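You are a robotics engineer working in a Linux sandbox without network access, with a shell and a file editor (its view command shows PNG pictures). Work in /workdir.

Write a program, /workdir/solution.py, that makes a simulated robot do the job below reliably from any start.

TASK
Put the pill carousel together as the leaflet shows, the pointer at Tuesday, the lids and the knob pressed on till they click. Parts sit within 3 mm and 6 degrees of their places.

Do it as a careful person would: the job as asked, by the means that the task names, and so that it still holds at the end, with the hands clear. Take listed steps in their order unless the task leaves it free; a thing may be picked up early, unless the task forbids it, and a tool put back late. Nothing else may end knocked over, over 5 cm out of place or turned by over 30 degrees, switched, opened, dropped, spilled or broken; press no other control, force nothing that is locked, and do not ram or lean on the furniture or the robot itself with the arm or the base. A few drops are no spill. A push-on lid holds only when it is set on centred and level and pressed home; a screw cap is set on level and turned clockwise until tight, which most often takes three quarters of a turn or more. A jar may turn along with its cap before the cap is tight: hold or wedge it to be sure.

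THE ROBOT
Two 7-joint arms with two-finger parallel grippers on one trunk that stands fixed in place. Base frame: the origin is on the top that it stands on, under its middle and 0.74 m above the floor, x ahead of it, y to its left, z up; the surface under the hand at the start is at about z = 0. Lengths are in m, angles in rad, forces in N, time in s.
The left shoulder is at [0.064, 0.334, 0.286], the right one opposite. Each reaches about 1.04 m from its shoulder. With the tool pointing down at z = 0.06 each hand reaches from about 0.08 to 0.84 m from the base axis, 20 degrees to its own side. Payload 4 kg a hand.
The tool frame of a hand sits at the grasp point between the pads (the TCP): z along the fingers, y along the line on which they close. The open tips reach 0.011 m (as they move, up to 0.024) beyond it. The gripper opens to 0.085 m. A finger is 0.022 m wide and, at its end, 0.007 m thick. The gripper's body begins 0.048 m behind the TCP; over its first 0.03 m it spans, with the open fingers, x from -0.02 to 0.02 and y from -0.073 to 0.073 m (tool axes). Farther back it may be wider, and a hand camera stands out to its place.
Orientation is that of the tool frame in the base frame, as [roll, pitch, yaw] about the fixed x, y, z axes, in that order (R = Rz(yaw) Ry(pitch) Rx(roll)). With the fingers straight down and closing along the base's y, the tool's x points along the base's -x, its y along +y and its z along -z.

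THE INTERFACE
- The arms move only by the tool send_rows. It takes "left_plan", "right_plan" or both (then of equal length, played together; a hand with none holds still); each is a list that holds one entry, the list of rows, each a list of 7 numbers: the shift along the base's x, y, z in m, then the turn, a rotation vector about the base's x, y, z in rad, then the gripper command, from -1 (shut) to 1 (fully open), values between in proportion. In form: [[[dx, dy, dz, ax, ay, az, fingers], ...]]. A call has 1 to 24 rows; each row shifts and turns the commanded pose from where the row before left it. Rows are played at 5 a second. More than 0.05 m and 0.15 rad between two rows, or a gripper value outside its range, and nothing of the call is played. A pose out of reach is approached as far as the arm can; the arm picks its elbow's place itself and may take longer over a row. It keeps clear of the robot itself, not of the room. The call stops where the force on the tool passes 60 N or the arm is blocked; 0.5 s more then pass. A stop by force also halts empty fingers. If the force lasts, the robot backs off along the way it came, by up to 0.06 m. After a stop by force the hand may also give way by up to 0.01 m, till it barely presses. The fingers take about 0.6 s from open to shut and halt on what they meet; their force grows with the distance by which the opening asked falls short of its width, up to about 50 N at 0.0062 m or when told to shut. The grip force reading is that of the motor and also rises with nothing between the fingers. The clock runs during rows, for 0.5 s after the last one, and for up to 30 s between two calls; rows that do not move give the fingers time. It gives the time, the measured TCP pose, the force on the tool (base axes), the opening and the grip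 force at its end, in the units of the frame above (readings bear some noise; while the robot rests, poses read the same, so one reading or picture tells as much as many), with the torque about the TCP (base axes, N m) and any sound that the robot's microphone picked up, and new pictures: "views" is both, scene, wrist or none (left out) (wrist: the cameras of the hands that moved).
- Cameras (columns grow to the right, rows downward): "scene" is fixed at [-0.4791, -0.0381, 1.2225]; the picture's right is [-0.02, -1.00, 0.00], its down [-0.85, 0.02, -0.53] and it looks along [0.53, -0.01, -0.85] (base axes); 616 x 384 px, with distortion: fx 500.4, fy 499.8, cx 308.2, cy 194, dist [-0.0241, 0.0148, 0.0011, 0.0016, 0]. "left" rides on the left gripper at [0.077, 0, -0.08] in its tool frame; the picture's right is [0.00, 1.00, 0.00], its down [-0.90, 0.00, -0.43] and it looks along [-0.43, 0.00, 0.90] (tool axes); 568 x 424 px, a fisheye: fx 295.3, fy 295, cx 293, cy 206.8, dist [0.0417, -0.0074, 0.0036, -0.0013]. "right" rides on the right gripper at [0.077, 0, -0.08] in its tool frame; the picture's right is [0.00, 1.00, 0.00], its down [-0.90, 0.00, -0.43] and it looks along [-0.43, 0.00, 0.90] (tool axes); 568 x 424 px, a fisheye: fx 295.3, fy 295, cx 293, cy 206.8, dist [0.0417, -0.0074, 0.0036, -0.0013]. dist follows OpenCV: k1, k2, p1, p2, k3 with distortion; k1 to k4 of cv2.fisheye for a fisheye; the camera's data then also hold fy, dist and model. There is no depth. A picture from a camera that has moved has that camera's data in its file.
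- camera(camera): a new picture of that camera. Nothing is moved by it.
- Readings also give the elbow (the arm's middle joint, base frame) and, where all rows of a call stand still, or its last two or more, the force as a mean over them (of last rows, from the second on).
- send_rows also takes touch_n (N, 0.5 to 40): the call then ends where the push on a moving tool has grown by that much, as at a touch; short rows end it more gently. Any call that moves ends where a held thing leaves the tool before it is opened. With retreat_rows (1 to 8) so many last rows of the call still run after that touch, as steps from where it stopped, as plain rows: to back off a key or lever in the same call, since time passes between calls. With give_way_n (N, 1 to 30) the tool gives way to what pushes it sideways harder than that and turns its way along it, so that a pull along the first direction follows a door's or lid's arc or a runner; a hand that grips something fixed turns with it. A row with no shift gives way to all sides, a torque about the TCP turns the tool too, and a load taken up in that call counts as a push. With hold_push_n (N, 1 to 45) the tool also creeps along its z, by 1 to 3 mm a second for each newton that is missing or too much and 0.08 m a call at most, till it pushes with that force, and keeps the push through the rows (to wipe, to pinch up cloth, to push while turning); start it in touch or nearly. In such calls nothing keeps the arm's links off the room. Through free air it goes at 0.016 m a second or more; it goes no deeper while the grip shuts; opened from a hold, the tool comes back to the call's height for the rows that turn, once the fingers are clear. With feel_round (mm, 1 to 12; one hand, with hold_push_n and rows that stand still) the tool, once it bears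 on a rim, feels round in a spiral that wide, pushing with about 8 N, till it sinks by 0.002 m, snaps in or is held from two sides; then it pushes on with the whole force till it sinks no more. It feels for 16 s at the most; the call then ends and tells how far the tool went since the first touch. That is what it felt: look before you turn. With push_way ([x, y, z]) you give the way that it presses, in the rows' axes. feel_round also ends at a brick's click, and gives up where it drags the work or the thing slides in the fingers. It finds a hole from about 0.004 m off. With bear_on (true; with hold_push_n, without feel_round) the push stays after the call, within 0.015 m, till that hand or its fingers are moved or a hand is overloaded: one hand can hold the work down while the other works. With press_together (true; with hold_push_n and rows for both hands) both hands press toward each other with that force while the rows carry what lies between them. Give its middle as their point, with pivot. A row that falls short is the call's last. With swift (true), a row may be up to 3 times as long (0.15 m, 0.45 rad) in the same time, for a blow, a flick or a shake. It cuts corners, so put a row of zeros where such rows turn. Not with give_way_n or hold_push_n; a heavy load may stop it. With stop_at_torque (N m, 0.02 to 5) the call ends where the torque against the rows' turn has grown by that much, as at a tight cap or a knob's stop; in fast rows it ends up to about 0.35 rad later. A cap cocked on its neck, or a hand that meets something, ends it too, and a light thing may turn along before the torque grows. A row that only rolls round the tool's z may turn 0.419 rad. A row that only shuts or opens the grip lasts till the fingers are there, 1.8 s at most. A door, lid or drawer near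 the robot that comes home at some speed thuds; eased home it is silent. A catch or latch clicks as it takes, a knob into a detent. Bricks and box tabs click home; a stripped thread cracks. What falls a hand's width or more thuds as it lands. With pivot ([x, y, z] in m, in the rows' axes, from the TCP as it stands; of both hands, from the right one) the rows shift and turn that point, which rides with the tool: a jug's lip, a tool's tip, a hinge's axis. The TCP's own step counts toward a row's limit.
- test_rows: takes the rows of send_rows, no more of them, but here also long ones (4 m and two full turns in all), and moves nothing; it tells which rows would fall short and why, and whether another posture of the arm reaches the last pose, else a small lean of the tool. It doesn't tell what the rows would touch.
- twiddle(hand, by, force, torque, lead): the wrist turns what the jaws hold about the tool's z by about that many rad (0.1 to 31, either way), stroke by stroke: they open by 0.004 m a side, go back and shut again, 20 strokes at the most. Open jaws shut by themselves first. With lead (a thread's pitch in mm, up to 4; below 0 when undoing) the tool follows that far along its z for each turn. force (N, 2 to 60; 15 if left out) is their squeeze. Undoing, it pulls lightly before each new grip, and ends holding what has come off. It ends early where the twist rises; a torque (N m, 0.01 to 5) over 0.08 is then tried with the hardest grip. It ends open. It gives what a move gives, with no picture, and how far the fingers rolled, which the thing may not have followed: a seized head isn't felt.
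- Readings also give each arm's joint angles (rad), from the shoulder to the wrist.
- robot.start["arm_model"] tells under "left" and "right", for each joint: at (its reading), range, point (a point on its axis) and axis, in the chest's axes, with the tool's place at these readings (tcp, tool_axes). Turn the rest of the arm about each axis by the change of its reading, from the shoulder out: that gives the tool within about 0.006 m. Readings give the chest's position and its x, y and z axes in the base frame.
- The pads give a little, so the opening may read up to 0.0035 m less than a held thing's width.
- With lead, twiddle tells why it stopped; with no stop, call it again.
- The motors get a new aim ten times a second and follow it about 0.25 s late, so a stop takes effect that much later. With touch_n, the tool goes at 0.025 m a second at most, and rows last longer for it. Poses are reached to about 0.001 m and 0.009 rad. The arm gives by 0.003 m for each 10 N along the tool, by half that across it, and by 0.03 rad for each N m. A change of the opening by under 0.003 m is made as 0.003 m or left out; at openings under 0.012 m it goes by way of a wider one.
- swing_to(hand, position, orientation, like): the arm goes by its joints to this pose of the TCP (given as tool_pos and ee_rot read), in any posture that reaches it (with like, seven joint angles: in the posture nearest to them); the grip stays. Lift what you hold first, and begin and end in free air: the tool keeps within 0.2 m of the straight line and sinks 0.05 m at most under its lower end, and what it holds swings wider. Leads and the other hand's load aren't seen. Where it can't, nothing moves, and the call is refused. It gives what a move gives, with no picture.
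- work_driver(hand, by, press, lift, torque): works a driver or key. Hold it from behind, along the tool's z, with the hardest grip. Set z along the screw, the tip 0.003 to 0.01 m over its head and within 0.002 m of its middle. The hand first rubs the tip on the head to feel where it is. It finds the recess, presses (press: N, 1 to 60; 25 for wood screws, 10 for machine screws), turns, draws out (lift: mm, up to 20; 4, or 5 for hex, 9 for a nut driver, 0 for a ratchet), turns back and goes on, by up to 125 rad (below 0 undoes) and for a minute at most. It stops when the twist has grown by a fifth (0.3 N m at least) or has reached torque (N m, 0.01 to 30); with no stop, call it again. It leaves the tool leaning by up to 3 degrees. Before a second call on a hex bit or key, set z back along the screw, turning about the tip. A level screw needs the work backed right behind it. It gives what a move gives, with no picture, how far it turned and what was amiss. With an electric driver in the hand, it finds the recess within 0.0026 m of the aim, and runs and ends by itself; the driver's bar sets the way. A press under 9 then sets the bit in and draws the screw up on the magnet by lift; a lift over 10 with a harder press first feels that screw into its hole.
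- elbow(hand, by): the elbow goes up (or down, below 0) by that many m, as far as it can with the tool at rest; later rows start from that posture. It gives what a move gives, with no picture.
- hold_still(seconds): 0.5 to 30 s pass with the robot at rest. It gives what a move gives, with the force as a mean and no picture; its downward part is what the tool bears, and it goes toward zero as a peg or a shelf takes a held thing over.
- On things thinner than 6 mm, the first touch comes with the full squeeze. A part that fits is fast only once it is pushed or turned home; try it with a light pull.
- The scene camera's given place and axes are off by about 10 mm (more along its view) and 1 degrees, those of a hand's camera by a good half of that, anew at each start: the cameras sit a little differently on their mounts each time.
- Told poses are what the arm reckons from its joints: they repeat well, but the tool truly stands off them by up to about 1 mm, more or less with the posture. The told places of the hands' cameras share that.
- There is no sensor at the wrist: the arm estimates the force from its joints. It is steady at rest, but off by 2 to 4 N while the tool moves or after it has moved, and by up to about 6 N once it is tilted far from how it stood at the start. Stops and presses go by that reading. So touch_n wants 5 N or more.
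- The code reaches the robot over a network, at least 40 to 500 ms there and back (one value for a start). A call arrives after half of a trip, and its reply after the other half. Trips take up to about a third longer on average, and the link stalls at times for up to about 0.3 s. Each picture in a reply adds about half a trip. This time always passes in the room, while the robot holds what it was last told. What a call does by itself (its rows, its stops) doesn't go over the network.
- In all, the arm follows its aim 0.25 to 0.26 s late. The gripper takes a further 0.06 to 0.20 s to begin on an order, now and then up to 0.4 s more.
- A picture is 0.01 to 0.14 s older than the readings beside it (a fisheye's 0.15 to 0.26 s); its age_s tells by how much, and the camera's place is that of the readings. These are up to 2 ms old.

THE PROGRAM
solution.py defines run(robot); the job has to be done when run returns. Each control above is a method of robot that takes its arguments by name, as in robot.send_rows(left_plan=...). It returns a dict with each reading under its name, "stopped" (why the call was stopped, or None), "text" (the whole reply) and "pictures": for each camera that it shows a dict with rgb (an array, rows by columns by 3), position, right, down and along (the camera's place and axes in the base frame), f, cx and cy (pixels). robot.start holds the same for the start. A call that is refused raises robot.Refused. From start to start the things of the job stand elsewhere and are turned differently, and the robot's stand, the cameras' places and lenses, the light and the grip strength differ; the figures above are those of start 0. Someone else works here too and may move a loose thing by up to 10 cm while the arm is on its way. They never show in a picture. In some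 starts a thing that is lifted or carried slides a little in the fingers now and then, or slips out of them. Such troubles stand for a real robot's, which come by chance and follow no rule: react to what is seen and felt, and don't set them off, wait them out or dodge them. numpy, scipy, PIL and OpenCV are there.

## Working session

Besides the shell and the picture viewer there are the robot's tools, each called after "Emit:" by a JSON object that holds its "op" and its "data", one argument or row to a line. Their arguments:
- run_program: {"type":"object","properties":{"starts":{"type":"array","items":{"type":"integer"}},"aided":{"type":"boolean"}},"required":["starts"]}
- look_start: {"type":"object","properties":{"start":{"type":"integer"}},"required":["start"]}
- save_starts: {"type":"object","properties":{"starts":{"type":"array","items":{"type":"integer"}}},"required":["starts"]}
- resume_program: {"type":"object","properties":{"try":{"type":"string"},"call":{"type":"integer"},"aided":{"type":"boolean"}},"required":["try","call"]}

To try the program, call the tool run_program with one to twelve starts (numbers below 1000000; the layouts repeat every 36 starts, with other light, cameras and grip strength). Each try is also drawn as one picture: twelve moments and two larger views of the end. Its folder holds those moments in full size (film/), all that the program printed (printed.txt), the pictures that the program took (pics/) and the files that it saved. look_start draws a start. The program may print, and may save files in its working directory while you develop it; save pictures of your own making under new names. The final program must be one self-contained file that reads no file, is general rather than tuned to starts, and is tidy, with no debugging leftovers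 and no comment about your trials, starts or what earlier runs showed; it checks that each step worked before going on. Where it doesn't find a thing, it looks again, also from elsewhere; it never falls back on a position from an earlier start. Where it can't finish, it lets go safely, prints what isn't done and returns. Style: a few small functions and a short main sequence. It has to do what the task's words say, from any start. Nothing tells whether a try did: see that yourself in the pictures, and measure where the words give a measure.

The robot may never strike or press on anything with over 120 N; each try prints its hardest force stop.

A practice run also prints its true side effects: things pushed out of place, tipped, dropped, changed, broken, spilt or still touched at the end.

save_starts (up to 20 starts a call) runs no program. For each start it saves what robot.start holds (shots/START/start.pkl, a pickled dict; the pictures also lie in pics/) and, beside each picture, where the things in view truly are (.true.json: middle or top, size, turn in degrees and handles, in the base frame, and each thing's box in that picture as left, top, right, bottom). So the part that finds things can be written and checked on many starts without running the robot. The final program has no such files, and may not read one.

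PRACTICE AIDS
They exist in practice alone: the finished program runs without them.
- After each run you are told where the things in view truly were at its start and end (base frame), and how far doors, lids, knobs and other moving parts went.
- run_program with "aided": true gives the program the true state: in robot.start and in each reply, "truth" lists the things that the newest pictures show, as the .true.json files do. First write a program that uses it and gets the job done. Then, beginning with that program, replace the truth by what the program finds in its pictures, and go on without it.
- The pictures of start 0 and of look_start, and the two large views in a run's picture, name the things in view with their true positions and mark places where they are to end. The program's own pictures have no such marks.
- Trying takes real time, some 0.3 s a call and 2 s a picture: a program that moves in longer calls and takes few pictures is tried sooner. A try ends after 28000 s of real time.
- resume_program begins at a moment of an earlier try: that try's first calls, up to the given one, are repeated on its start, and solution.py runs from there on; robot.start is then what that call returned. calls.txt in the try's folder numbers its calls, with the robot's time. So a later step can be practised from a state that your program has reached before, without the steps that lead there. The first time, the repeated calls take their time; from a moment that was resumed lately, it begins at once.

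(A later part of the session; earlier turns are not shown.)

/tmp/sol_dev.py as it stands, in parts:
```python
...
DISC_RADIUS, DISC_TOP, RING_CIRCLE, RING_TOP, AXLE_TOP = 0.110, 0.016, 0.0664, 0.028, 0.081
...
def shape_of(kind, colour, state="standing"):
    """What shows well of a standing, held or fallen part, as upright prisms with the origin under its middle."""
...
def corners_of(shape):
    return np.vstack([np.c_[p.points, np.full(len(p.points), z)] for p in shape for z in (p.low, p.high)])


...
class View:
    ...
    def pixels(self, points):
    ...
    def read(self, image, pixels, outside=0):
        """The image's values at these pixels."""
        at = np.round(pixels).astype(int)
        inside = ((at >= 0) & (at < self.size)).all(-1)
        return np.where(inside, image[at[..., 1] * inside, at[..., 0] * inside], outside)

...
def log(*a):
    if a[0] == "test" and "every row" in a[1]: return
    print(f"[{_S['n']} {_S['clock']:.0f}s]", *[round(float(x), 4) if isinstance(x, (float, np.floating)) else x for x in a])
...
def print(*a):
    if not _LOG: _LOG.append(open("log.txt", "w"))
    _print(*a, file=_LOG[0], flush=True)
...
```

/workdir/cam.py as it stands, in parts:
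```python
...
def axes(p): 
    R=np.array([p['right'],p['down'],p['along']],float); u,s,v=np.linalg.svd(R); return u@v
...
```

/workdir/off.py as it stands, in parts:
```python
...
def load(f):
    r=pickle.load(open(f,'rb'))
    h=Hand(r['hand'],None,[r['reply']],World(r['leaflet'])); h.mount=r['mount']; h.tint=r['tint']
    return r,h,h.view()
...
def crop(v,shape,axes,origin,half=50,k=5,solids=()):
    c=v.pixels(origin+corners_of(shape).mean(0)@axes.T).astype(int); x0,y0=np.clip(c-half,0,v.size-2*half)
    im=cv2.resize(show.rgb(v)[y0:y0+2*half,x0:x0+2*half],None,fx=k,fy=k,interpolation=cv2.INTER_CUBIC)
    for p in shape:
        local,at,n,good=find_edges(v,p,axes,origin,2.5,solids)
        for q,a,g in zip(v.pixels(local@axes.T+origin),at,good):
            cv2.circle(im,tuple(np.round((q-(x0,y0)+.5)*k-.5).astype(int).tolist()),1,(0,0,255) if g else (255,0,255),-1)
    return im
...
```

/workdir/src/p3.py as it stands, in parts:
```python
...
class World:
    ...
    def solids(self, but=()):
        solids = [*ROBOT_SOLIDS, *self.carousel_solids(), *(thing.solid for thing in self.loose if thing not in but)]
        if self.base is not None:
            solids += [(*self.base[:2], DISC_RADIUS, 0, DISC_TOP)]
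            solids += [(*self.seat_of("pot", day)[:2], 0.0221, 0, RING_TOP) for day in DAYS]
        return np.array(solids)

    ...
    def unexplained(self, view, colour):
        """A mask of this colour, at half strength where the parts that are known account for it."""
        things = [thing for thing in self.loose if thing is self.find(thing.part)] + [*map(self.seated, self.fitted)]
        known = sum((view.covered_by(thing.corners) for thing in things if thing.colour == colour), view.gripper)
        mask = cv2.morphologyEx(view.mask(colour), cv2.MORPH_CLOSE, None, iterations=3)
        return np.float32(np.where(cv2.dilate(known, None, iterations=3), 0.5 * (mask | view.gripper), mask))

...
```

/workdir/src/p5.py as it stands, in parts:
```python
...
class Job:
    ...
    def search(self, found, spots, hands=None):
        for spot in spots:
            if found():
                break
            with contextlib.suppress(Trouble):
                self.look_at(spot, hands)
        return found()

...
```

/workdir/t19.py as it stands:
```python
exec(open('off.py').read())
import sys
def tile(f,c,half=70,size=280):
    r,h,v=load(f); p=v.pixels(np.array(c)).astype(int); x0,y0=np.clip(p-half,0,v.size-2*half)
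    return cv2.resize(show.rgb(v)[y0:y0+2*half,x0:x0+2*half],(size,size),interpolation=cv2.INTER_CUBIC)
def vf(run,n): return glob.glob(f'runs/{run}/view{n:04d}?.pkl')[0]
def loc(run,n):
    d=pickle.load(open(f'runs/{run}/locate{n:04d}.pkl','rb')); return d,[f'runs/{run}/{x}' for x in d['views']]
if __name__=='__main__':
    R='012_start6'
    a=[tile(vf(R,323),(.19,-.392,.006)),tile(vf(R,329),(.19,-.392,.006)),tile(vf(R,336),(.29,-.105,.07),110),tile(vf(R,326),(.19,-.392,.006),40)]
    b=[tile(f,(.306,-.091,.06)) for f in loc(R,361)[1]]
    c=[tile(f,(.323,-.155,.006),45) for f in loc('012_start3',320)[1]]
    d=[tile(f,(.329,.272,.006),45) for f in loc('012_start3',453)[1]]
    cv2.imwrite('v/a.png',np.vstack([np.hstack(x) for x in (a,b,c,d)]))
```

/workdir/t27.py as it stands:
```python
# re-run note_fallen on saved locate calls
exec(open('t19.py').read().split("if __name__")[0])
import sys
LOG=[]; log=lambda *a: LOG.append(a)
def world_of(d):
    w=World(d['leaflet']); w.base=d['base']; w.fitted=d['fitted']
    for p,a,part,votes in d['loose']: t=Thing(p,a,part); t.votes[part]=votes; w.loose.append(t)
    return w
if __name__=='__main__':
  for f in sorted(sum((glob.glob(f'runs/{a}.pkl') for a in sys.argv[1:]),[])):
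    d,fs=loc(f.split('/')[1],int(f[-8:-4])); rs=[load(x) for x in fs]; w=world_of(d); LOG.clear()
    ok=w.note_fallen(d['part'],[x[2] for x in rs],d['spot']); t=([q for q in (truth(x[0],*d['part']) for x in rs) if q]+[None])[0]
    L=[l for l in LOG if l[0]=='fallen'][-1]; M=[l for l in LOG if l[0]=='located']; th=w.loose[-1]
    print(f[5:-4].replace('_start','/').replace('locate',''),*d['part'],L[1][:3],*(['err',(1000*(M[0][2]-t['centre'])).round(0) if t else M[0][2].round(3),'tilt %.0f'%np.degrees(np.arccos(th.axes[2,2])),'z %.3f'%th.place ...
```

```bash
cd /workdir && cat > sumlog.py <<'EOF'
import sys,re
full='-v' in sys.argv
for run in sys.argv[1:]:
    if run=='-v': continue
    print('##',run); last=None; rep=0
    for l in open(run+'/log.txt'):
        l=re.sub(r' +',' ',l.rstrip()).replace('np.float64','').replace('; the commanded pose is now the measured one','')
        if re.search(r'\] (go|base|lined up|top|width|seat|mark|elbow|calibrate|press 24 .*True)',l) or "heard: snap" in l: continue
        if not full and re.search(r'\] (load|measure|touch|=====|press .*True|press 24|test|!! .*sank|!! None|things \[\] missing \[\])',l): continue
        if 'the held thing left the tool' in l and '!!' not in l: continue
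        l=re.sub(r'(\d\.\d\d\d?)\d+',r'\1',l); l=re.sub(r'^\[(\d+) \d+s\]',r'\1',l)
        l=re.sub(r"fallen \[(\([^)]*\), \([^)]*\)).*?\] (None|\(\[.*)",r'fallen \1 \2',l)
        l=re.sub(r"\['the (left|right) tool went.*",'',l)
        if l==last: rep+=1; continue
        if rep: print('  x',rep+1)
        last,rep=l,0
        print(l[:170])
EOF
python3 sumlog.py runs/013_start{0,6,8,9}
```

```text
## runs/013_start0
97 DROP ('column', 'grey') [ 0.239 -0.042 0.141 2.60 0.00 ] 0.085
114 fallen (0.49, 1), (0.49, 179) ([0.21, -0.00, 0.02], [0.0, 0.04], 96.0, 0)
114 located 0.494 [ 0.219 -0.002 0.023] [0. 0. 1.]
126 fallen (0.29, 132), (0.28, 48) ([0.21, -0.00, 0.02], [0.0, 0.04], 96.0, 0)
138 fallen (0.49, 179), (0.48, 178) ([0.21, -0.00, 0.02], [0.0, 0.04], 96.0, 0)
138 located 0.490 [ 0.218 -0.003 0.023] [0. 0. 1.]
yellow pot: there is no way to it
  x 14
Stopped: the yellow pot could not be fitted. Not fitted: yellow pot, orange pot, red pot, pink pot, purple pot, blue pot, green lid, yellow lid, orange lid, red lid, pink
## runs/013_start6
67 DROP ('column', 'grey') [ 0.227 0.132 0.142 -0.95 0. ] 0.099
86 fallen (0.53, 1), (0.52, 1) ([0.23, 0.18, 0.02], [0.0, 0.04], 119.0, 0)
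86 located 0.531 [0.234 0.180 0.022] [ 0. -0. 1.]
117 DROP ('pot', 'green') [ 0.343 0.206 0.100 -0.47 0.00 ] 0.206
137 fallen (0.68, 91), (0.68, 88) ([0.47, 0.17, 0.01], [-0.00, 0.04], -91.0, 90)
137 located 0.677 [0.472 0.177 0.016] [ 0.999 -0.023 0.014]
170 fallen (0.86, 93), (0.85, 92) ([0.38, -0.15, 0.01], [-0.00, 0.04], -149.0, 90)
170 located 0.857 [ 0.38 -0.15 0.018] [ 0.520 -0.852 -0.049]
203 fallen (0.72, 178), (0.71, 2) ([0.39, 0.18, 0.02], [0.0, 0.04], -78.0, 0)
203 located 0.715 [0.390 0.182 0.019] [0. 0. 1.]
232 DROP ('pot', 'yellow') [ 0.138 0.018 0.100 -0.02 -0.00 ] 0.097
249 fallen (0.96, 92), (0.96, 88) ([0.11, -0.06, 0.01], [-0.00, 0.04], 127.0, 90)
249 located 0.959 [ 0.11 -0.067 0.017] [-0.808 -0.587 -0.033]
282 fallen (0.69, 3), (0.69, 177) ([0.12, -0.14, 0.02], [0.0, 0.04], 89.0, 0)
282 located 0.694 [ 0.123 -0.148 0.019] [ 0. -0. 1.]
319 DROP ('pot', 'orange') [ 0.196 -0.04 0.124 1.83 -0.00 ] 0.088
338 fallen (0.73, 90), (0.69, 90) ([0.05, -0.03, 0.01], [-0.00, 0.04], 165.0, 90)
338 located 0.729 [ 0.055 -0.035 0.018] [-0.266 -0.963 -0.004]
354 fallen (0.82, 89), (0.82, 89) ([0.05, -0.03, 0.01], [-0.00, 0.04], 165.0, 90)
354 located 0.823 [ 0.057 -0.035 0.01 ] [-0.280 -0.959 0.011]
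383 fallen (0.97, 90), (0.96, 89) ([0.19, 0.22, 0.01], [-0.00, 0.04], 120.0, 90)
383 located 0.966 [0.191 0.229 0.016] [-0.863 -0.50 -0.000]
420 fallen (0.72, 176), (0.72, 4) ([0.21, 0.33, 0.02], [0.0, 0.04], -45.0, 0)
420 located 0.716 [0.21 0.331 0.019] [ 0. -0. 1.]
439 fallen (0.85, 3), (0.85, 177) ([0.21, 0.33, 0.02], [0.0, 0.04], -45.0, 0)
439 located 0.853 [0.211 0.331 0.02 ] [ 0. -0. 1.]
573 DROP ('lid', 'yellow') [ 0.168 0.041 0.098 1.04 -0.00 ] 0.066
593 fallen (0.82, 27), (0.81, 153) ([0.11, -0.01, 0.01], [-0.00, 0.03], -30.0, 155)
593 located 0.823 [ 0.118 -0.014 0.014] [ 0.429 0.147 -0.890]
622 fallen (0.98, 90), (0.98, 90) ([0.21, 0.27, 0.02], [-0.00, 0.05], -29.0, 90)
622 located 0.981 [0.213 0.273 0.021] [0.470 0.882 0.004]
655 fallen (0.97, 179), (0.97, 1) ([0.21, 0.33, 0.00], [0.0, 0.01], 45.0, 0)
655 located 0.971 [0.210 0.330 0.004] [0. 0. 1.]
716 DROP ('lid', 'red') [ 0.188 -0.15 0.100 0.469 -0.29 ] 0.194
735 fallen (0.9, 178), (0.9, 3) ([0.20, -0.22, 0.00], [0.0, 0.01], 21.0, 0)
735 located 0.90 [ 0.204 -0.221 0.00 ] [ 0. -0. 1.]
798 DROP ('lid', 'purple') [ 0.346 -0.042 0.097 1.64 -0.00 ] 0.135
816 fallen (0.87, 1), (0.87, 179) ([0.36, -0.08, 0.00], [0.0, 0.01], 31.0, 0)
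816 located 0.869 [ 0.367 -0.084 0.005] [ 0. -0. 1.]
880 DROP ('pointer', 'black') [ 0.270 -0.104 0.122 -0.88 0.00 ] 0.142
899 fallen (0.67, 5), (0.26, 16) ([0.29, -0.14, 0.00], [0.0, 0.00], -92.0, 180)
899 located 0.669 [ 0.29 -0.140 0.00 ] [ 0. -0. 1.]
931 DROP ('knob', 'white') [ 0.268 0.282 0.126 0.24 -0. ] 0.253
966 fallen (0.29, 144), (0.28, 61) None
986 fallen (0.54, 49), (0.53, 52) None
986 located 0.537 [0.277 0.424 0.015] [-0.661 -0.353 0.661]
white knob: it has to be taken another way
1024 fallen (0.6, 36), (0.58, 60) None
1024 located 0.597 [0.244 0.12 0.019] [-0.072 -0.576 0.813]
1043 fallen (0.38, 70), (0.38, 85) None
1071 fallen (0.44, 52), (0.26, 113) None
1071 located 0.441 [0.06 0.281 0.036] [0.10 0.778 0.619]
white knob: there is no way to it
  x 11
Stopped: the white knob could not be fitted. Not fitted: white knob.
## runs/013_start8
94 DROP ('column', 'grey') [ 0.211 -0.011 0.14 0.51 -0.00 ] 0.00
114 fallen (0.26, 67), (0.26, 114) ([0.18, -0.02, 0.03], [0.01, 0.06], 18.0, 0)
140 fallen (0.35, 7), (0.34, 82) ([0.18, -0.02, 0.03], [0.01, 0.06], 18.0, 0)
159 fallen (0.24, 97), (0.23, 166) ([0.18, -0.02, 0.03], [0.01, 0.06], 18.0, 0)
178 fallen (0.16, 103), (0.16, 77) ([0.18, -0.02, 0.03], [0.01, 0.06], 18.0, 0)
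194 fallen (0.18, 91), (0.17, 90) ([0.18, -0.02, 0.03], [0.01, 0.06], 18.0, 0)
220 fallen (0.05, 52), (0.0, 14) ([0.18, -0.02, 0.03], [0.01, 0.06], 18.0, 0)
247 fallen (0.56, 178), (0.27, 158) ([0.18, -0.02, 0.03], [0.01, 0.06], 18.0, 0)
247 located 0.559 [0.022 0.306 0.027] [ 0. -0. 1.]
grey column: there is no way to it
  x 13
Stopped: the grey column could not be fitted. Not fitted: grey column, green pot, yellow pot, orange pot, red pot, pink pot, purple pot, blue pot, green lid, yellow lid, 
## runs/013_start9
94 DROP ('pot', 'green') [ 0.398 0.066 0.079 -0.790 -0.30 ] 0.067
113 fallen (0.55, 5), (0.55, 175) ([0.39, 0.07, 0.03], [0.01, 0.05], -99.0, 0)
113 located 0.548 [0.39 0.07 0.035] [0. 0. 1.]
141 DROP ('pot', 'orange') [ 0.25 0.079 0.102 -0. -0.00 ] 0.095
159 fallen (0.89, 91), (0.88, 91) ([0.19, 0.11, 0.01], [-0.00, 0.03], 80.0, 90)
159 located 0.89 [0.196 0.118 0.017] [-0.985 0.166 0.018]
197 fallen (0.88, 1), (0.85, 0) ([0.35, 0.23, 0.02], [0.0, 0.04], -27.0, 0)
197 located 0.877 [0.353 0.230 0.020] [0. 0. 1.]
245 DROP ('pot', 'pink') [ 0.21 0.310 0.103 -0.218 -0.29 ] 0.302
264 fallen (0.8, 91), (0.79, 89) ([0.26, 0.42, 0.01], [-0.00, 0.04], 164.0, 90)
264 located 0.796 [0.26 0.421 0.017] [0.284 0.958 0.020]
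297 fallen (0.65, 3), (0.65, 177) ([0.33, 0.36, 0.02], [0.0, 0.04], 15.0, 0)
297 located 0.645 [0.329 0.360 0.019] [ 0. -0. 1.]
391 DROP ('lid', 'yellow') [ 0.468 -0.057 0.09 2.26 0.00 ] 0.15
409 fallen (0.96, 1), (0.96, 179) ([0.44, -0.11, 0.00], [0.0, 0.01], -77.0, 0)
409 located 0.956 [ 0.445 -0.112 0.005] [ 0. -0. 1.]
549 DROP ('lid', 'blue') [ 0.403 0.013 0.09 -1.56 0.00 ] 0.06
571 fallen (0.5, 108), (0.46, 74) ([0.37, 0.04, 0.03], [0.01, 0.06], -163.0, 107)
571 located 0.500 [0.372 0.039 0.038] [-0.386 0.86 -0.311]
blue lid: there is no way to it
  x 13
Stopped: the blue lid could not be fitted. Not fitted: blue lid, black pointer, white knob.
```

```bash
cd /workdir && cat > t30.py <<'EOF'
exec(open('t19.py').read().split("if __name__")[0])
import sys
rows=[]
for a in sys.argv[1:]:
    run,n,x,y,z,half=a.split(','); fs=loc(run.replace('/','_start'),int(n))[1]
    t=[tile(f,(float(x),float(y),float(z)),int(half),220) for f in fs]; rows.append(np.hstack((t+[t[0]*0]*4)[:4]))
cv2.imwrite('v/a.png',np.vstack(rows))
EOF
python3 t30.py 013/8,114,.185,-.022,.04,70 013/9,571,.373,.04,.04,70 013/6,986,.277,.424,.015,45 013/6,1024,.244,.12,.02,60 013/6,899,.29,-.14,.005,50; sed -n '/DROP (.knob/,$p' runs/013_start6/log.txt | grep -v "] go\|mark\|base" | cut -c1-150 | sed 's/  */ /g' | head -14
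```

```text
[931 1476s] DROP ('knob', 'white') [ 0.2688 0.2829 0.1267 0.247 -0. ] 0.2531
white knob: the left hand did not get there: the held thing left the tool
[941 1490s] elbow 0.0939 0.0686 0.5668
[949 1509s] elbow -0.1036 -0.0526 0.4621
[952 1516s] elbow 0.0603 0.0603 0.4232
[957 1526s] elbow 0.103 0.0114 0.5026
[961 1534s] elbow 0.2028 0.0932 0.4104
[966 1544s] fallen [(0.29, 144), (0.28, 61), (0.28, 91), (0.26, 90)] None
[969 1554s] elbow 0.1156 0.0908 0.4425
[973 1560s] elbow 0.1358 0.0783 0.3626
[977 1565s] elbow 0.0788 0.0465 0.3472
[981 1570s] elbow 0.0977 0.0746 0.4102
[984 1576s] elbow 0.0723 0.0454 0.2896
[986 1578s] fallen [(0.54, 49), (0.53, 52), (0.52, 84), (0.52, 151)] None
```

View /workdir/v/a.png

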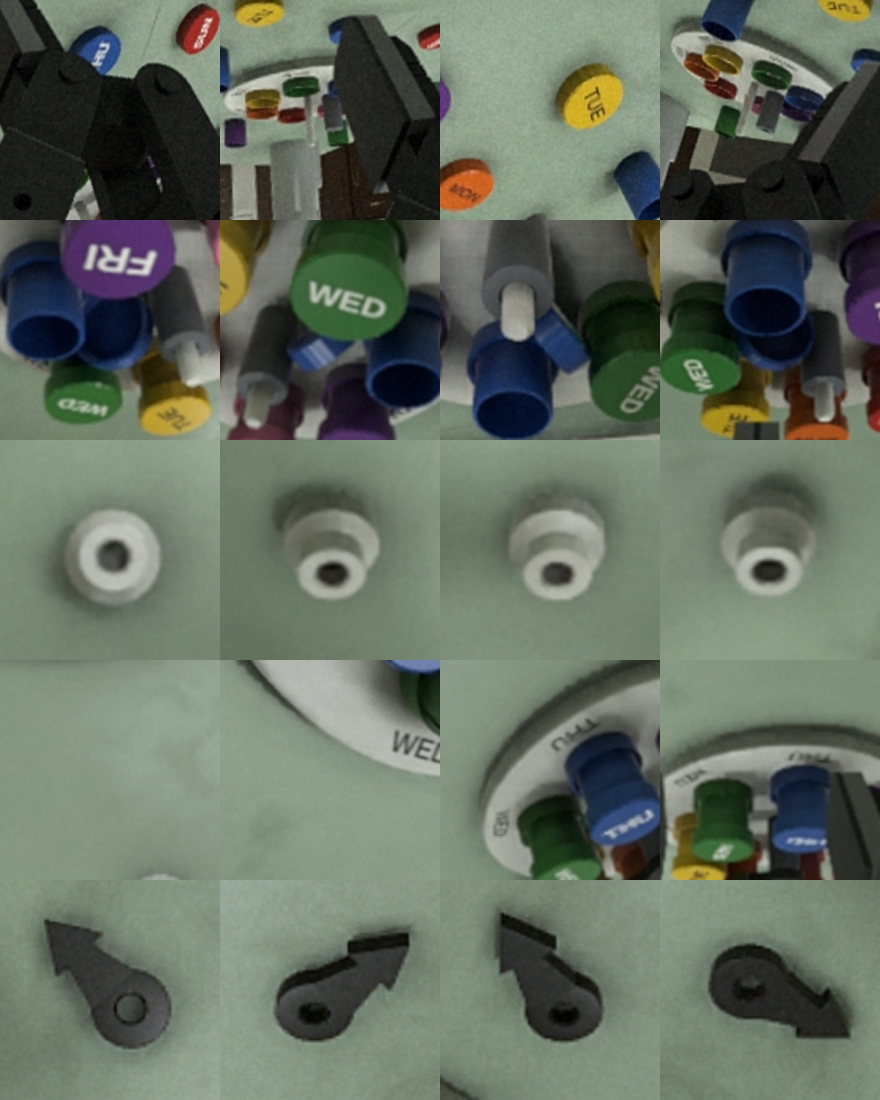

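```bash
cd /workdir && cat > t31.py <<'EOF'
exec(open('t27.py').read().split("if __name__=='__main__':\n  for")[0])
rows=[]
def row(run,n,place,axes):
    d,fs=loc(run,n); w=world_of(d); ims=[]; sh=shape_of(*d['part'],'fallen'); solids=[s for s in w.solids() if s[4]>RING_TOP]
    for f in fs:
        r,h,v=load(f); a=crop(v,sh,axes,np.array(place),40,3,solids); m=w.unexplained(v,d['part'][1])
        c=v.pixels(place+corners_of(sh).mean(0)@axes.T).astype(int); x0,y0=np.clip(c-40,0,v.size-80)
        ims+=[a,cv2.resize(cv2.cvtColor(np.uint8(m[y0:y0+80,x0:x0+80]*255),cv2.COLOR_GRAY2BGR),(120,240),interpolation=0)]
    print(run,n,d['spot']); return np.hstack(ims)
F=np.diag([1,-1,-1.])
rows=[row('013_start8',140,(.185,-.022,.016),np.eye(3)),row('013_start6',86,(.234,.18,0),np.eye(3)),row('013_start0',114,(.219,-.002,0),np.eye(3)),row('013_start6',986,(.277,.424,.026),F)]
cv2.imwrite('v/a.png',np.vstack(rows))
EOF
python3 t31.py
```

```text
013_start8 140 [ 0.2119 -0.0112]
013_start6 86 [0.2347 0.1835 0.01  ]
013_start0 114 [ 0.2106 -0.0811  0.01  ]
013_start6 986 [0.2742 0.4263 0.01  ]
```

View /workdir/v/a.png

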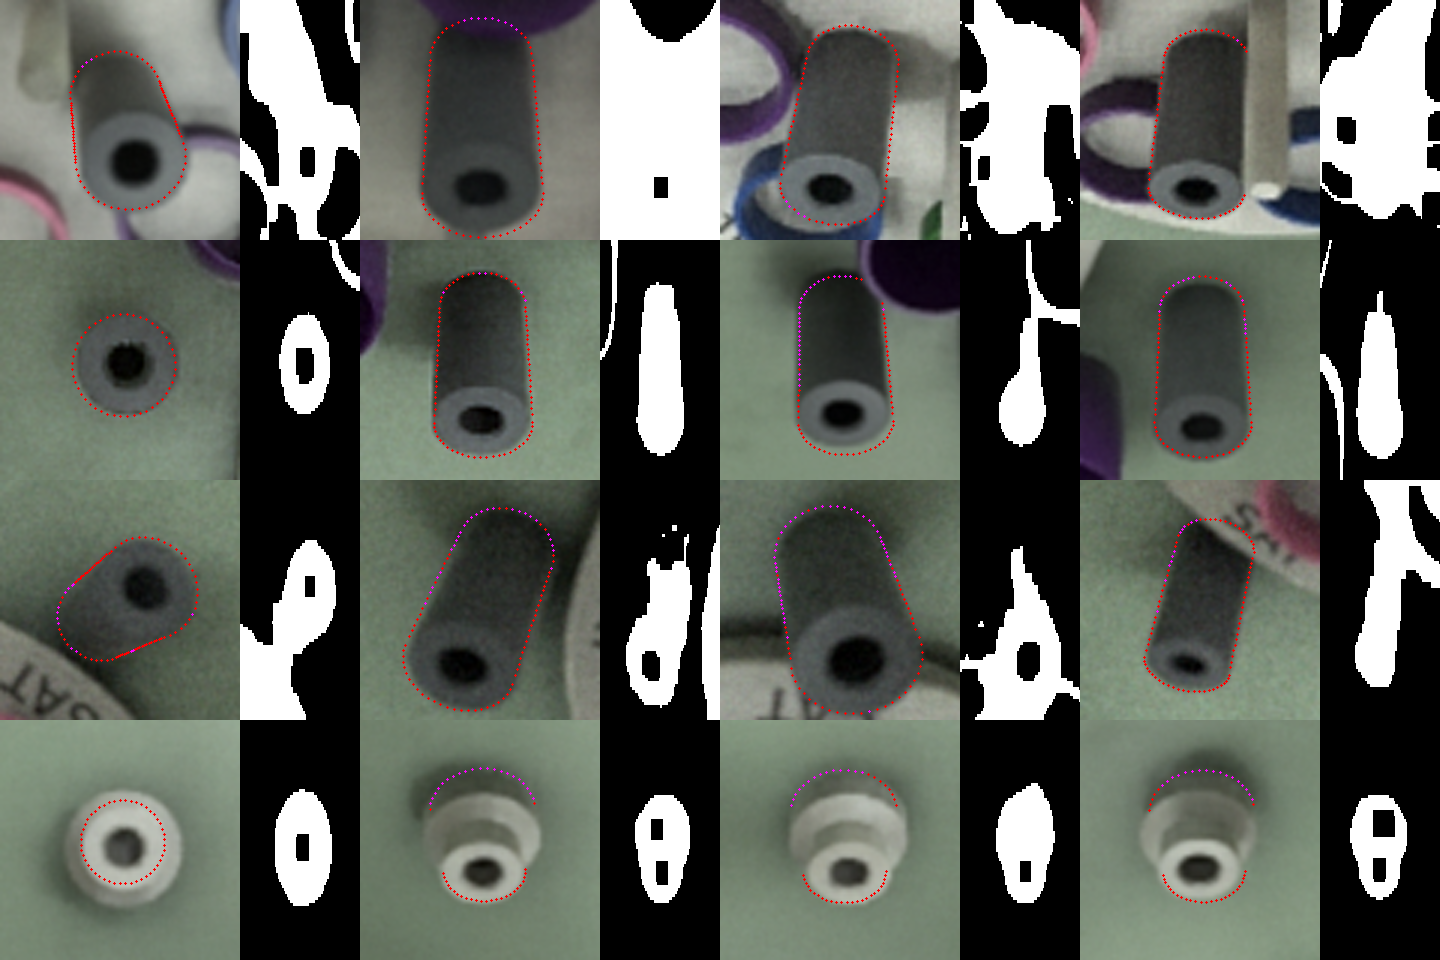

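```bash
cd /workdir; ls; ls src; wc -l src/*; cat build.sh
```

```text
__pycache__
body.py
build.sh
cal5.pkl
cam.py
geo.py
hsv.pkl
lib0.py
off.py
pics
runs
shots
show.py
solution.py
src
src_v1
start0
sumlog.py
t1.py
t10.py
t11.py
t12.py
t13.py
t14.py
t15.py
t16.py
t17.py
t18.py
t19.py
t2.py
t20.py
t21.py
t22.py
t23.py
t24.py
t25.py
t26.py
t27.py
t28.py
t29.py
t3.py
t30.py
t31.py
t4.py
t5.py
t6.py
t7.py
t8.py
t9.py
v
dev.py
exp.py
p1.py
p2.py
p3.py
p4.py
p5.py
   62 src/dev.py
   29 src/exp.py
  135 src/p1.py
  207 src/p2.py
  320 src/p3.py
  238 src/p4.py
  464 src/p5.py
 1455 total
cd /workdir; cat src/p[1-9].py > solution.py; for f in "$@"; do cat src/$f.py >> solution.py; done; python3 -m py_compile solution.py; wc -l solution.py
```

```bash
cd /workdir; cat src/p1*.py src/p2*.py
```

```text
"""Puts the pill carousel together: column, pots, lids, pointer and knob.

The hand cameras find the parts by colour and measure them by fitting their known
outlines. Each part is measured again in the fingers, in one picture with its seat,
and then set in by feel. Lengths are in m, angles in rad, all in the base frame.
"""
import contextlib
import copy
import itertools
import re
from collections import namedtuple

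import cv2
import numpy as np
from scipy.optimize import least_squares
from scipy.spatial.transform import Rotation

# ------------------------------------------------------------------ the kit

DAYS = ("yellow", "green", "blue", "purple", "pink", "red", "orange")  # clockwise from Tuesday
LEAFLET_ORDER = ("green", "yellow", "orange", "red", "pink", "purple", "blue")
HUES = {"red": (4, 7, 0.3), "orange": (21, 10, 0.32), "yellow": (47, 16, 0.32), "green": (120, 22, 0.3),
        "blue": (220, 22, 0.24), "purple": (273, 26, 0.16), "pink": (337, 20, 0.24)}  # middle, half width, least saturation
SHADES = {"red": 1.12, "orange": 1.28, "yellow": 1.35, "green": 0.82, "blue": 1.01, "purple": 0.82, "pink": 1.25,
          "grey": 0.68, "black": 0.35, "white": 1.4}  # brightness of a level face against the table's
DISC_RADIUS, DISC_TOP, RING_CIRCLE, RING_TOP, AXLE_TOP = 0.110, 0.016, 0.0664, 0.028, 0.081
LEAFLET_HALF, LEAFLET_BACK, LEAFLET_TOP = 0.213, 0.148, 0.267
WALL_BEHIND_LEAFLET, WALL_BESIDE_LEAFLET = 0.24, 0.72
UP = np.array([0.0, 0.0, 1.0])

Prism = namedtuple("Prism", "points normals low high colour edges")
Kind = namedtuple("Kind", "radius height seat mouth grip")
KINDS = {  # seat: height of its foot when home; mouth: where it meets its seat; grip: height of the finger tips
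    "column": Kind(0.012, 0.046, DISC_TOP, AXLE_TOP, 0.022),
    "pot": Kind(0.018, 0.042, DISC_TOP, RING_TOP, 0.020),
    "lid": Kind(0.0214, 0.012, 0.050, 0.058, 0.002),
    "pointer": Kind(0.015, 0.009, 0.062, AXLE_TOP, 0.0018),
    "knob": Kind(0.0158, 0.026, 0.071, AXLE_TOP, 0.008),
}
CLICKING = ("lid", "knob")
ARROW = [(0.0122, -0.0088), (0.0284, -0.006), (0.0284, -0.012), (0.0476, 0.0),
         (0.0284, 0.012), (0.0284, 0.006), (0.0122, 0.0088)]


def heading(angle):
    return np.stack([np.cos(angle), np.sin(angle), np.zeros_like(angle)], -1)


def bearing_of(vector):
    return np.arctan2(vector[..., 1], vector[..., 0])


def unit(vector):
    return vector / (np.linalg.norm(vector, axis=-1, keepdims=True) + 1e-12)


def wrap(angle):
    return (angle + np.pi) % (2 * np.pi) - np.pi


def spin(yaw, tilt=0.0):
    """Rotation by tilt about the y axis, then by yaw about the vertical."""
    return Rotation.from_euler("yz", np.stack(np.broadcast_arrays(tilt, yaw), -1)).as_matrix()


def circle(radius, low, high, colour, edges="top side foot", centre=(0, 0), count=48):
    """An upright cylinder, or with a negative radius a hole, and the edges of it that are looked for."""
    out = heading((np.arange(count) + 0.5) * 2 * np.pi / count)[:, :2]
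    return Prism(centre + radius * out, out, low, high, colour, edges)


def polygon(corners, low, high, colour):
    points, normals = [], []
    for a, b in zip(np.array(corners), np.array(corners[1:])):
        length = np.linalg.norm(b - a)
        along = np.arange(0.0015, length - 0.001, 0.0015) / length
        points += [a + t * (b - a) for t in along]
        normals += [np.array([b[1] - a[1], a[0] - b[0]]) / length] * len(along)
    return Prism(np.array(points), np.array(normals), low, high, colour, "top foot")


def ring_offset(colour, yaw=0.0):
    """From the base's middle to a ring, when Tuesday lies in the direction yaw."""
    return RING_CIRCLE * heading(yaw - DAYS.index(colour) * 2 * np.pi / 7)


def shape_of(kind, colour, state="standing"):
    """What shows well of a standing, held or fallen part, as upright prisms with the origin under its middle."""
    radius, height = KINDS[kind][:2]
    body = circle(radius, 0, height, colour)
    if kind == "pointer":
        return [body._replace(points=body.points[4:-4], normals=body.normals[4:-4]), polygon(ARROW, 0, height, colour)]
    if kind == "knob":
        rims = [circle(0.015, 0.012, height, colour, "top"), circle(0.0109, 0, 0.012, colour, "foot")]
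        return [body._replace(low=height)] if state == "standing" else rims
    if kind == "lid" or state == "fallen":
        return [body]
    if kind == "pot":
        return [body._replace(edges="top side"), circle(-0.0157, 0, height, "bright", "top")]
    return [body, circle(-0.0054, height, height, "bright", "top foot", count=24)]


def base_shape(fitted=()):
    """The disc with its rings, and the lids that are on."""
    shape = [circle(DISC_RADIUS, 0, DISC_TOP, "white", "top foot", count=120)]
    for day in DAYS:
        centre, filled, lid = ring_offset(day)[:2], ("pot", day) in fitted, KINDS["lid"]
        shape.append(circle(0.0221, DISC_TOP, RING_TOP, day, "foot" if filled else "top foot", centre, 36))
        if not filled:
            shape.append(circle(-0.0191, DISC_TOP, RING_TOP, day, "top foot", centre, 36))
        if ("lid", day) in fitted:
            shape.append(circle(lid.radius, lid.seat, lid.seat + lid.height, day, "top", centre, 36))
    return shape


def corners_of(shape):
    return np.vstack([np.c_[p.points, np.full(len(p.points), z)] for p in shape for z in (p.low, p.high)])


def middle_of(kind, colour):
    corners = corners_of(shape_of(kind, colour, "fallen"))
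    return (corners.min(0) + corners.max(0)) / 2


def cylinder_round(points):
    """The upright cylinder (x, y, radius, low, high) that encloses these points."""
    (x, y), radius = cv2.minEnclosingCircle(np.float32(1000 * points[:, :2]))
    return x / 1000, y / 1000, radius / 1000, points[:, 2].min(), points[:, 2].max()


def tip_reach(opening):
    """How far the finger tips reach beyond the TCP."""
    return np.sqrt(0.055 ** 2 - (opening / 2 - 0.007) ** 2) - 0.031


# ------------------------------------------------------------------ seeing

TABLE_RGB = np.float32([0.88, 1.0, 0.85])


def ramp(value, zero, one):
    return np.clip((value - zero) / (one - zero), 0, 1)


def likeness(rgb, colour):
    """From 0 to 1: how much balanced pixels look like the named colour."""
    flat = np.ascontiguousarray(rgb, np.float32).reshape(-1, 1, 3)
    hue, saturation, value = np.moveaxis(cv2.cvtColor(flat, cv2.COLOR_RGB2HSV).reshape(rgb.shape), -1, 0)
    if colour in HUES:
        middle, half, least = HUES[colour]
        vivid = ramp(saturation, least - 0.07, least + 0.07) * ramp(saturation * value, 0.02, 0.06)
        return ramp(abs((hue - middle + 180) % 360 - 180), half + 3, half - 3) * vivid
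    if colour == "bright":
        return ramp(value / (value.max(-1, keepdims=True) + 0.01), 0.45, 0.8)
    green = (rgb[..., 1] - (rgb[..., 0] + rgb[..., 2]) / 2) / (value + 0.02)
    if colour == "table":
        return ramp(green, 0.06, 0.10) * ramp(saturation, 0.36, 0.28) * ramp(value, 0.3, 0.4)
    if colour == "black":
        return ramp(value, 0.65, 0.45) * ramp(saturation * value, 0.13, 0.08)
    neutral = ramp(green, 0.10, 0.06) * ramp(saturation, 0.3, 0.2)
    return neutral * (ramp(value, 1.2, 0.9) * ramp(value, 0.1, 0.2) if colour == "grey" else ramp(value, 0.5, 0.8))


class View:
    """A picture with its camera. Its colours are balanced on the table's."""

    def __init__(self, picture, tint=None, mount=np.zeros(6)):
        self.picture = picture
        self.remount(mount)
        raw = picture["rgb"].astype(np.float32)
        self.size = np.array(raw.shape[1::-1])
        self.tint, level = self.table_colour(cv2.blur(raw, (5, 5))[2::4, 2::4].reshape(-1, 3) + 0.5, tint)
        self.rgb = raw / np.float32(self.tint * level) * TABLE_RGB
        self.smooth = cv2.GaussianBlur(self.rgb, (0, 0), 1.0)
        self.gripper = np.zeros(raw.shape[:2], np.uint8)
        self.masks = {}
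        _, regions, stats, _ = cv2.connectedComponentsWithStats(cv2.erode(self.mask("table"), None, iterations=3))
        wide = np.r_[False, stats[1:, cv2.CC_STAT_AREA] > 8000]
        self.table = cv2.dilate(np.uint8(wide[regions]), None, iterations=4) & self.mask("table") > 0
        self.masks = {}

    def remount(self, mount):
        """Corrects the camera's told place by a shift and a turn in its own axes."""
        u, _, v = np.linalg.svd([self.picture[k] for k in ("right", "down", "along")])
        self.eye = self.picture["position"] + mount[:3] @ u @ v
        self.axes = Rotation.from_rotvec(mount[3:]).as_matrix() @ u @ v
        return self

    def table_colour(self, samples, tint):
        ratios = samples / samples[:, 1:2]
        if tint is None:
            grid = np.stack(np.meshgrid(*(np.arange(2, n, 4) for n in self.size)), -1).reshape(-1, 2)
            x, y, _ = self.on_plane(grid, 0.0).T
            near = ratios[(x > 0.1) & (x < 0.55) & (abs(y) < 0.5) & (samples[:, 1] > 60)]
            greenness = -near.sum(1)
            tint = np.median(near[greenness > np.median(greenness)], 0)
        for _ in range(3):
            alike = (abs(ratios / tint - 1).max(1) < 0.04) & (samples[:, 1] > 50)
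            if alike.sum() < 200:
                return tint, 120.0
            tint = np.median(ratios[alike], 0)
        return tint, np.median(samples[alike, 1])

    def pixels(self, points):
        p, local = self.picture, (points - self.eye) @ self.axes.T
        off_axis = np.hypot(local[..., 0], local[..., 1]) + 1e-12
        if p["model"] == "fisheye":
            r, terms = np.arctan2(off_axis, local[..., 2]), p["dist"]
        else:
            r, terms = off_axis / np.maximum(local[..., 2], 1e-3), p["dist"][:2]
        r = np.minimum(r, 1.5)
        scale = r * np.polyval([*terms[::-1], 1], r * r) / off_axis
        return local[..., :2] * scale[..., None] * (p["f"], p["fy"]) + (p["cx"], p["cy"])

    def on_plane(self, pixels, height):
        p = self.picture
        lens = np.array([[p["f"], 0, p["cx"]], [0, p["fy"], p["cy"]], [0, 0, 1]])
        undo = cv2.fisheye.undistortPoints if p["model"] == "fisheye" else cv2.undistortPoints
        flat = undo(np.array(pixels, float).reshape(-1, 1, 2), lens, np.array(p["dist"], float))[:, 0]
        rays = np.c_[flat, np.ones(len(flat))] @ self.axes
        return self.eye + rays * ((height - self.eye[2]) / np.minimum(rays[:, 2], -1e-3))[:, None]

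    def mask(self, colour):
        if colour not in self.masks:
            self.masks[colour] = ((likeness(self.smooth, colour) > 0.5) & (self.gripper == 0)).astype(np.uint8)
        return self.masks[colour]

    def read(self, image, pixels, outside=0):
        """The image's values at these pixels."""
        at = np.round(pixels).astype(int)
        inside = ((at >= 0) & (at < self.size)).all(-1)
        return np.where(inside, image[at[..., 1] * inside, at[..., 0] * inside], outside)

    def shows(self, colour, points):
        return self.read(self.mask(colour), self.pixels(points))

    def covered_by(self, corners):
        """A mask of the pixels that a convex body covers."""
        hull = cv2.convexHull(np.round(self.pixels(corners)).astype(np.int32))
        return cv2.fillConvexPoly(np.zeros_like(self.gripper), hull, 1)

    def hide_gripper(self, tcp, axes, opening):
        tip, pad = tip_reach(opening), opening / 2
        boxes = [(0.012, (pad - 0.0005, pad + 0.0085), (tip - 0.04, tip + 0.001)),
                 (0.009, (pad + 0.005, pad + 0.018), (tip - 0.04, tip - 0.006)),
                 (0.02, (pad - 0.002, pad + 0.035), (-0.06, tip - 0.037)), (0.04, (0, 0.075), (-0.08, -0.055))]
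        for side in (-1, 1):
            for x, ys, zs in boxes:
                box = np.array([(a, side * b, c) for a in (-x, x) for b in ys for c in zs])
                self.gripper |= self.covered_by(tcp + box @ axes.T)


def outline(prism, eye):
    """Points of a prism's silhouette, with the way it runs and the way out of it."""
    flat, normals = (np.c_[a, np.zeros(len(a))] for a in prism[:2])
    facing = ((eye - flat) * normals).sum(1) > 0
    rows = []
    for edge, z, way in (("top", prism.high, 1), ("foot", prism.low, -1)):
        rim = (facing != (way * (eye[2] - z) > 0)) & (edge in prism.edges)
        rows.append(np.hstack([flat + z * UP, np.cross(UP, normals), normals + way * UP])[rim])
    for i in np.flatnonzero((facing[1:] != facing[:-1]) & ("side" in prism.edges)):
        for z in np.arange(prism.low + 0.002, prism.high - 0.001, 0.002):
            rows.append(np.r_[(flat[i] + flat[i + 1]) / 2 + z * UP, UP, normals[i]][None])
    return np.hsplit(np.vstack(rows), 3)


def hidden(points, eye, solids):
    """Which points lie behind one of the upright cylinders (x, y, radius, low, high)."""
    solids = np.reshape(solids, (-1, 5))
    ray = (points[:, None] + unit(eye - points)[:, None] * np.arange(0, 0.12, 0.003)[:, None])[:, :, None]
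    across = np.hypot(ray[..., 0] - solids[:, 0], ray[..., 1] - solids[:, 1])
    return ((across < solids[:, 2]) & (ray[..., 2] > solids[:, 3]) & (ray[..., 2] < solids[:, 4])).any((1, 2))


def find_edges(view, prism, axes, origin, reach, solids):
    """Seeks a prism's outline within reach pixels: its points, the pixels found, their normals, which count."""
    local, run, out = outline(prism, (view.eye - origin) @ axes)
    points = local @ axes.T + origin
    at = view.pixels(points)
    run, out = (view.pixels(points + 1e-4 * way @ axes.T) - at for way in (run, out))
    normal = unit(run[:, ::-1] * (1, -1))
    normal *= np.sign((normal * out).sum(1, keepdims=True))
    seen = ~hidden(points, view.eye, solids)
    for step in (-3, 3):
        seen &= view.read(view.gripper, at + step * normal, 1) == 0
    local, at, normal = local[seen], at[seen], normal[seen]
    if not seen.any():
        return local, at, normal, np.zeros(0, bool)
    steps = np.arange(-reach - 2.5, reach + 2.6, 0.5)
    probe = (at[:, None] + steps[:, None] * normal[:, None]).astype(np.float32)
    profile = cv2.blur(cv2.remap(view.rgb, probe, None, cv2.INTER_LINEAR, borderMode=cv2.BORDER_REPLICATE), (3, 1))
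    like = likeness(profile, prism.colour)
    contrast = np.linalg.norm(profile[:, 7:-3] - profile[:, 3:-7], axis=2)
    spill = 0.95 if prism.colour in HUES else 0.6
    score = np.minimum(contrast, 0.25) * like[:, :-10] * (1 - spill * like[:, 10:])
    best = (score * (1 - 0.4 * (steps[5:-5] / reach) ** 2)).argmax(1)
    weight = contrast ** 3 * (abs(np.arange(contrast.shape[1]) - best[:, None]) <= 3) + 1e-12
    shift = (weight * steps[5:-5]).sum(1) / weight.sum(1)
    return local, at + shift[:, None] * normal, normal, score.max(1) > 0.04


def fit(model, start, spread, solids=(), reaches=(20, 10, 5, 2.5)):
    """Fits outlines to pictures. model(x) lists (view, shape, axes, origin); spread is the doubt in start.

    Returns x and the share of the visible outline that then lies on an edge."""
    x = start = np.array(start, float)
    for reach in reaches:
        marks = [[np.concatenate(column) for column in
                  zip(*(find_edges(view, prism, axes, origin, reach, solids) for prism in shape))]
                 for view, shape, axes, origin in model(x)]
        total = sum(len(mark[0]) for mark in marks)
        if sum(mark[3].sum() for mark in marks) < 12:
            return start, 0.0

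        def misses(offset):
            rows = [((view.pixels(local @ axes.T + origin) - at) * normal).sum(1)[good]
                    for (view, _, axes, origin), (local, at, normal, good) in zip(model(start + offset * spread), marks)]
            return np.concatenate(rows + [0.4 * offset] * 4)

        result = least_squares(misses, (x - start) / spread, loss="cauchy", f_scale=reach / 4, max_nfev=15)
        x = start + result.x * spread
    return x, (abs(result.fun[:-4 * len(x)]) < 1).sum() / total


def find_leaflet(views):
    """Place and turn (x, y, yaw) of the leaflet: paper inside its border, table outside."""
    slope = unit(np.array([LEAFLET_BACK, 0, LEAFLET_TOP]))
    border = [((0, y, 0), -slope) for y in np.linspace(-0.19, 0.19, 12)]
    border += [(slope * s + (0, side * LEAFLET_HALF, 0), (0, side, 0))
               for s in np.linspace(0.03, 0.2, 7) for side in (-1, 1)]
    border, out = np.moveaxis(np.array(border, float), 1, 0)
    best = np.array([0.5, 0.0, 0.0])
    for step, counts in ((0.02, (10, 18, 13)), (0.007, (4, 4, 4)), (0.003, (3, 3, 3))):
        grid = np.stack(np.meshgrid(*(np.arange(-n, n + 1) for n in counts)), -1).reshape(-1, 3)
        poses = best + grid * step * np.array([1, 1, 4])
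        turns = spin(poses[:, 2]).transpose(0, 2, 1)
        inner, outer = ((border + way * 1.2 * step * out) @ turns + (poses * (1, 1, 0))[:, None] for way in (-1, 1))
        votes = sum((view.shows("white", inner) & view.shows("table", outer)).sum(1) for view in views)
        best = poses[votes >= 0.97 * votes.max()].mean(0)
    return best
```

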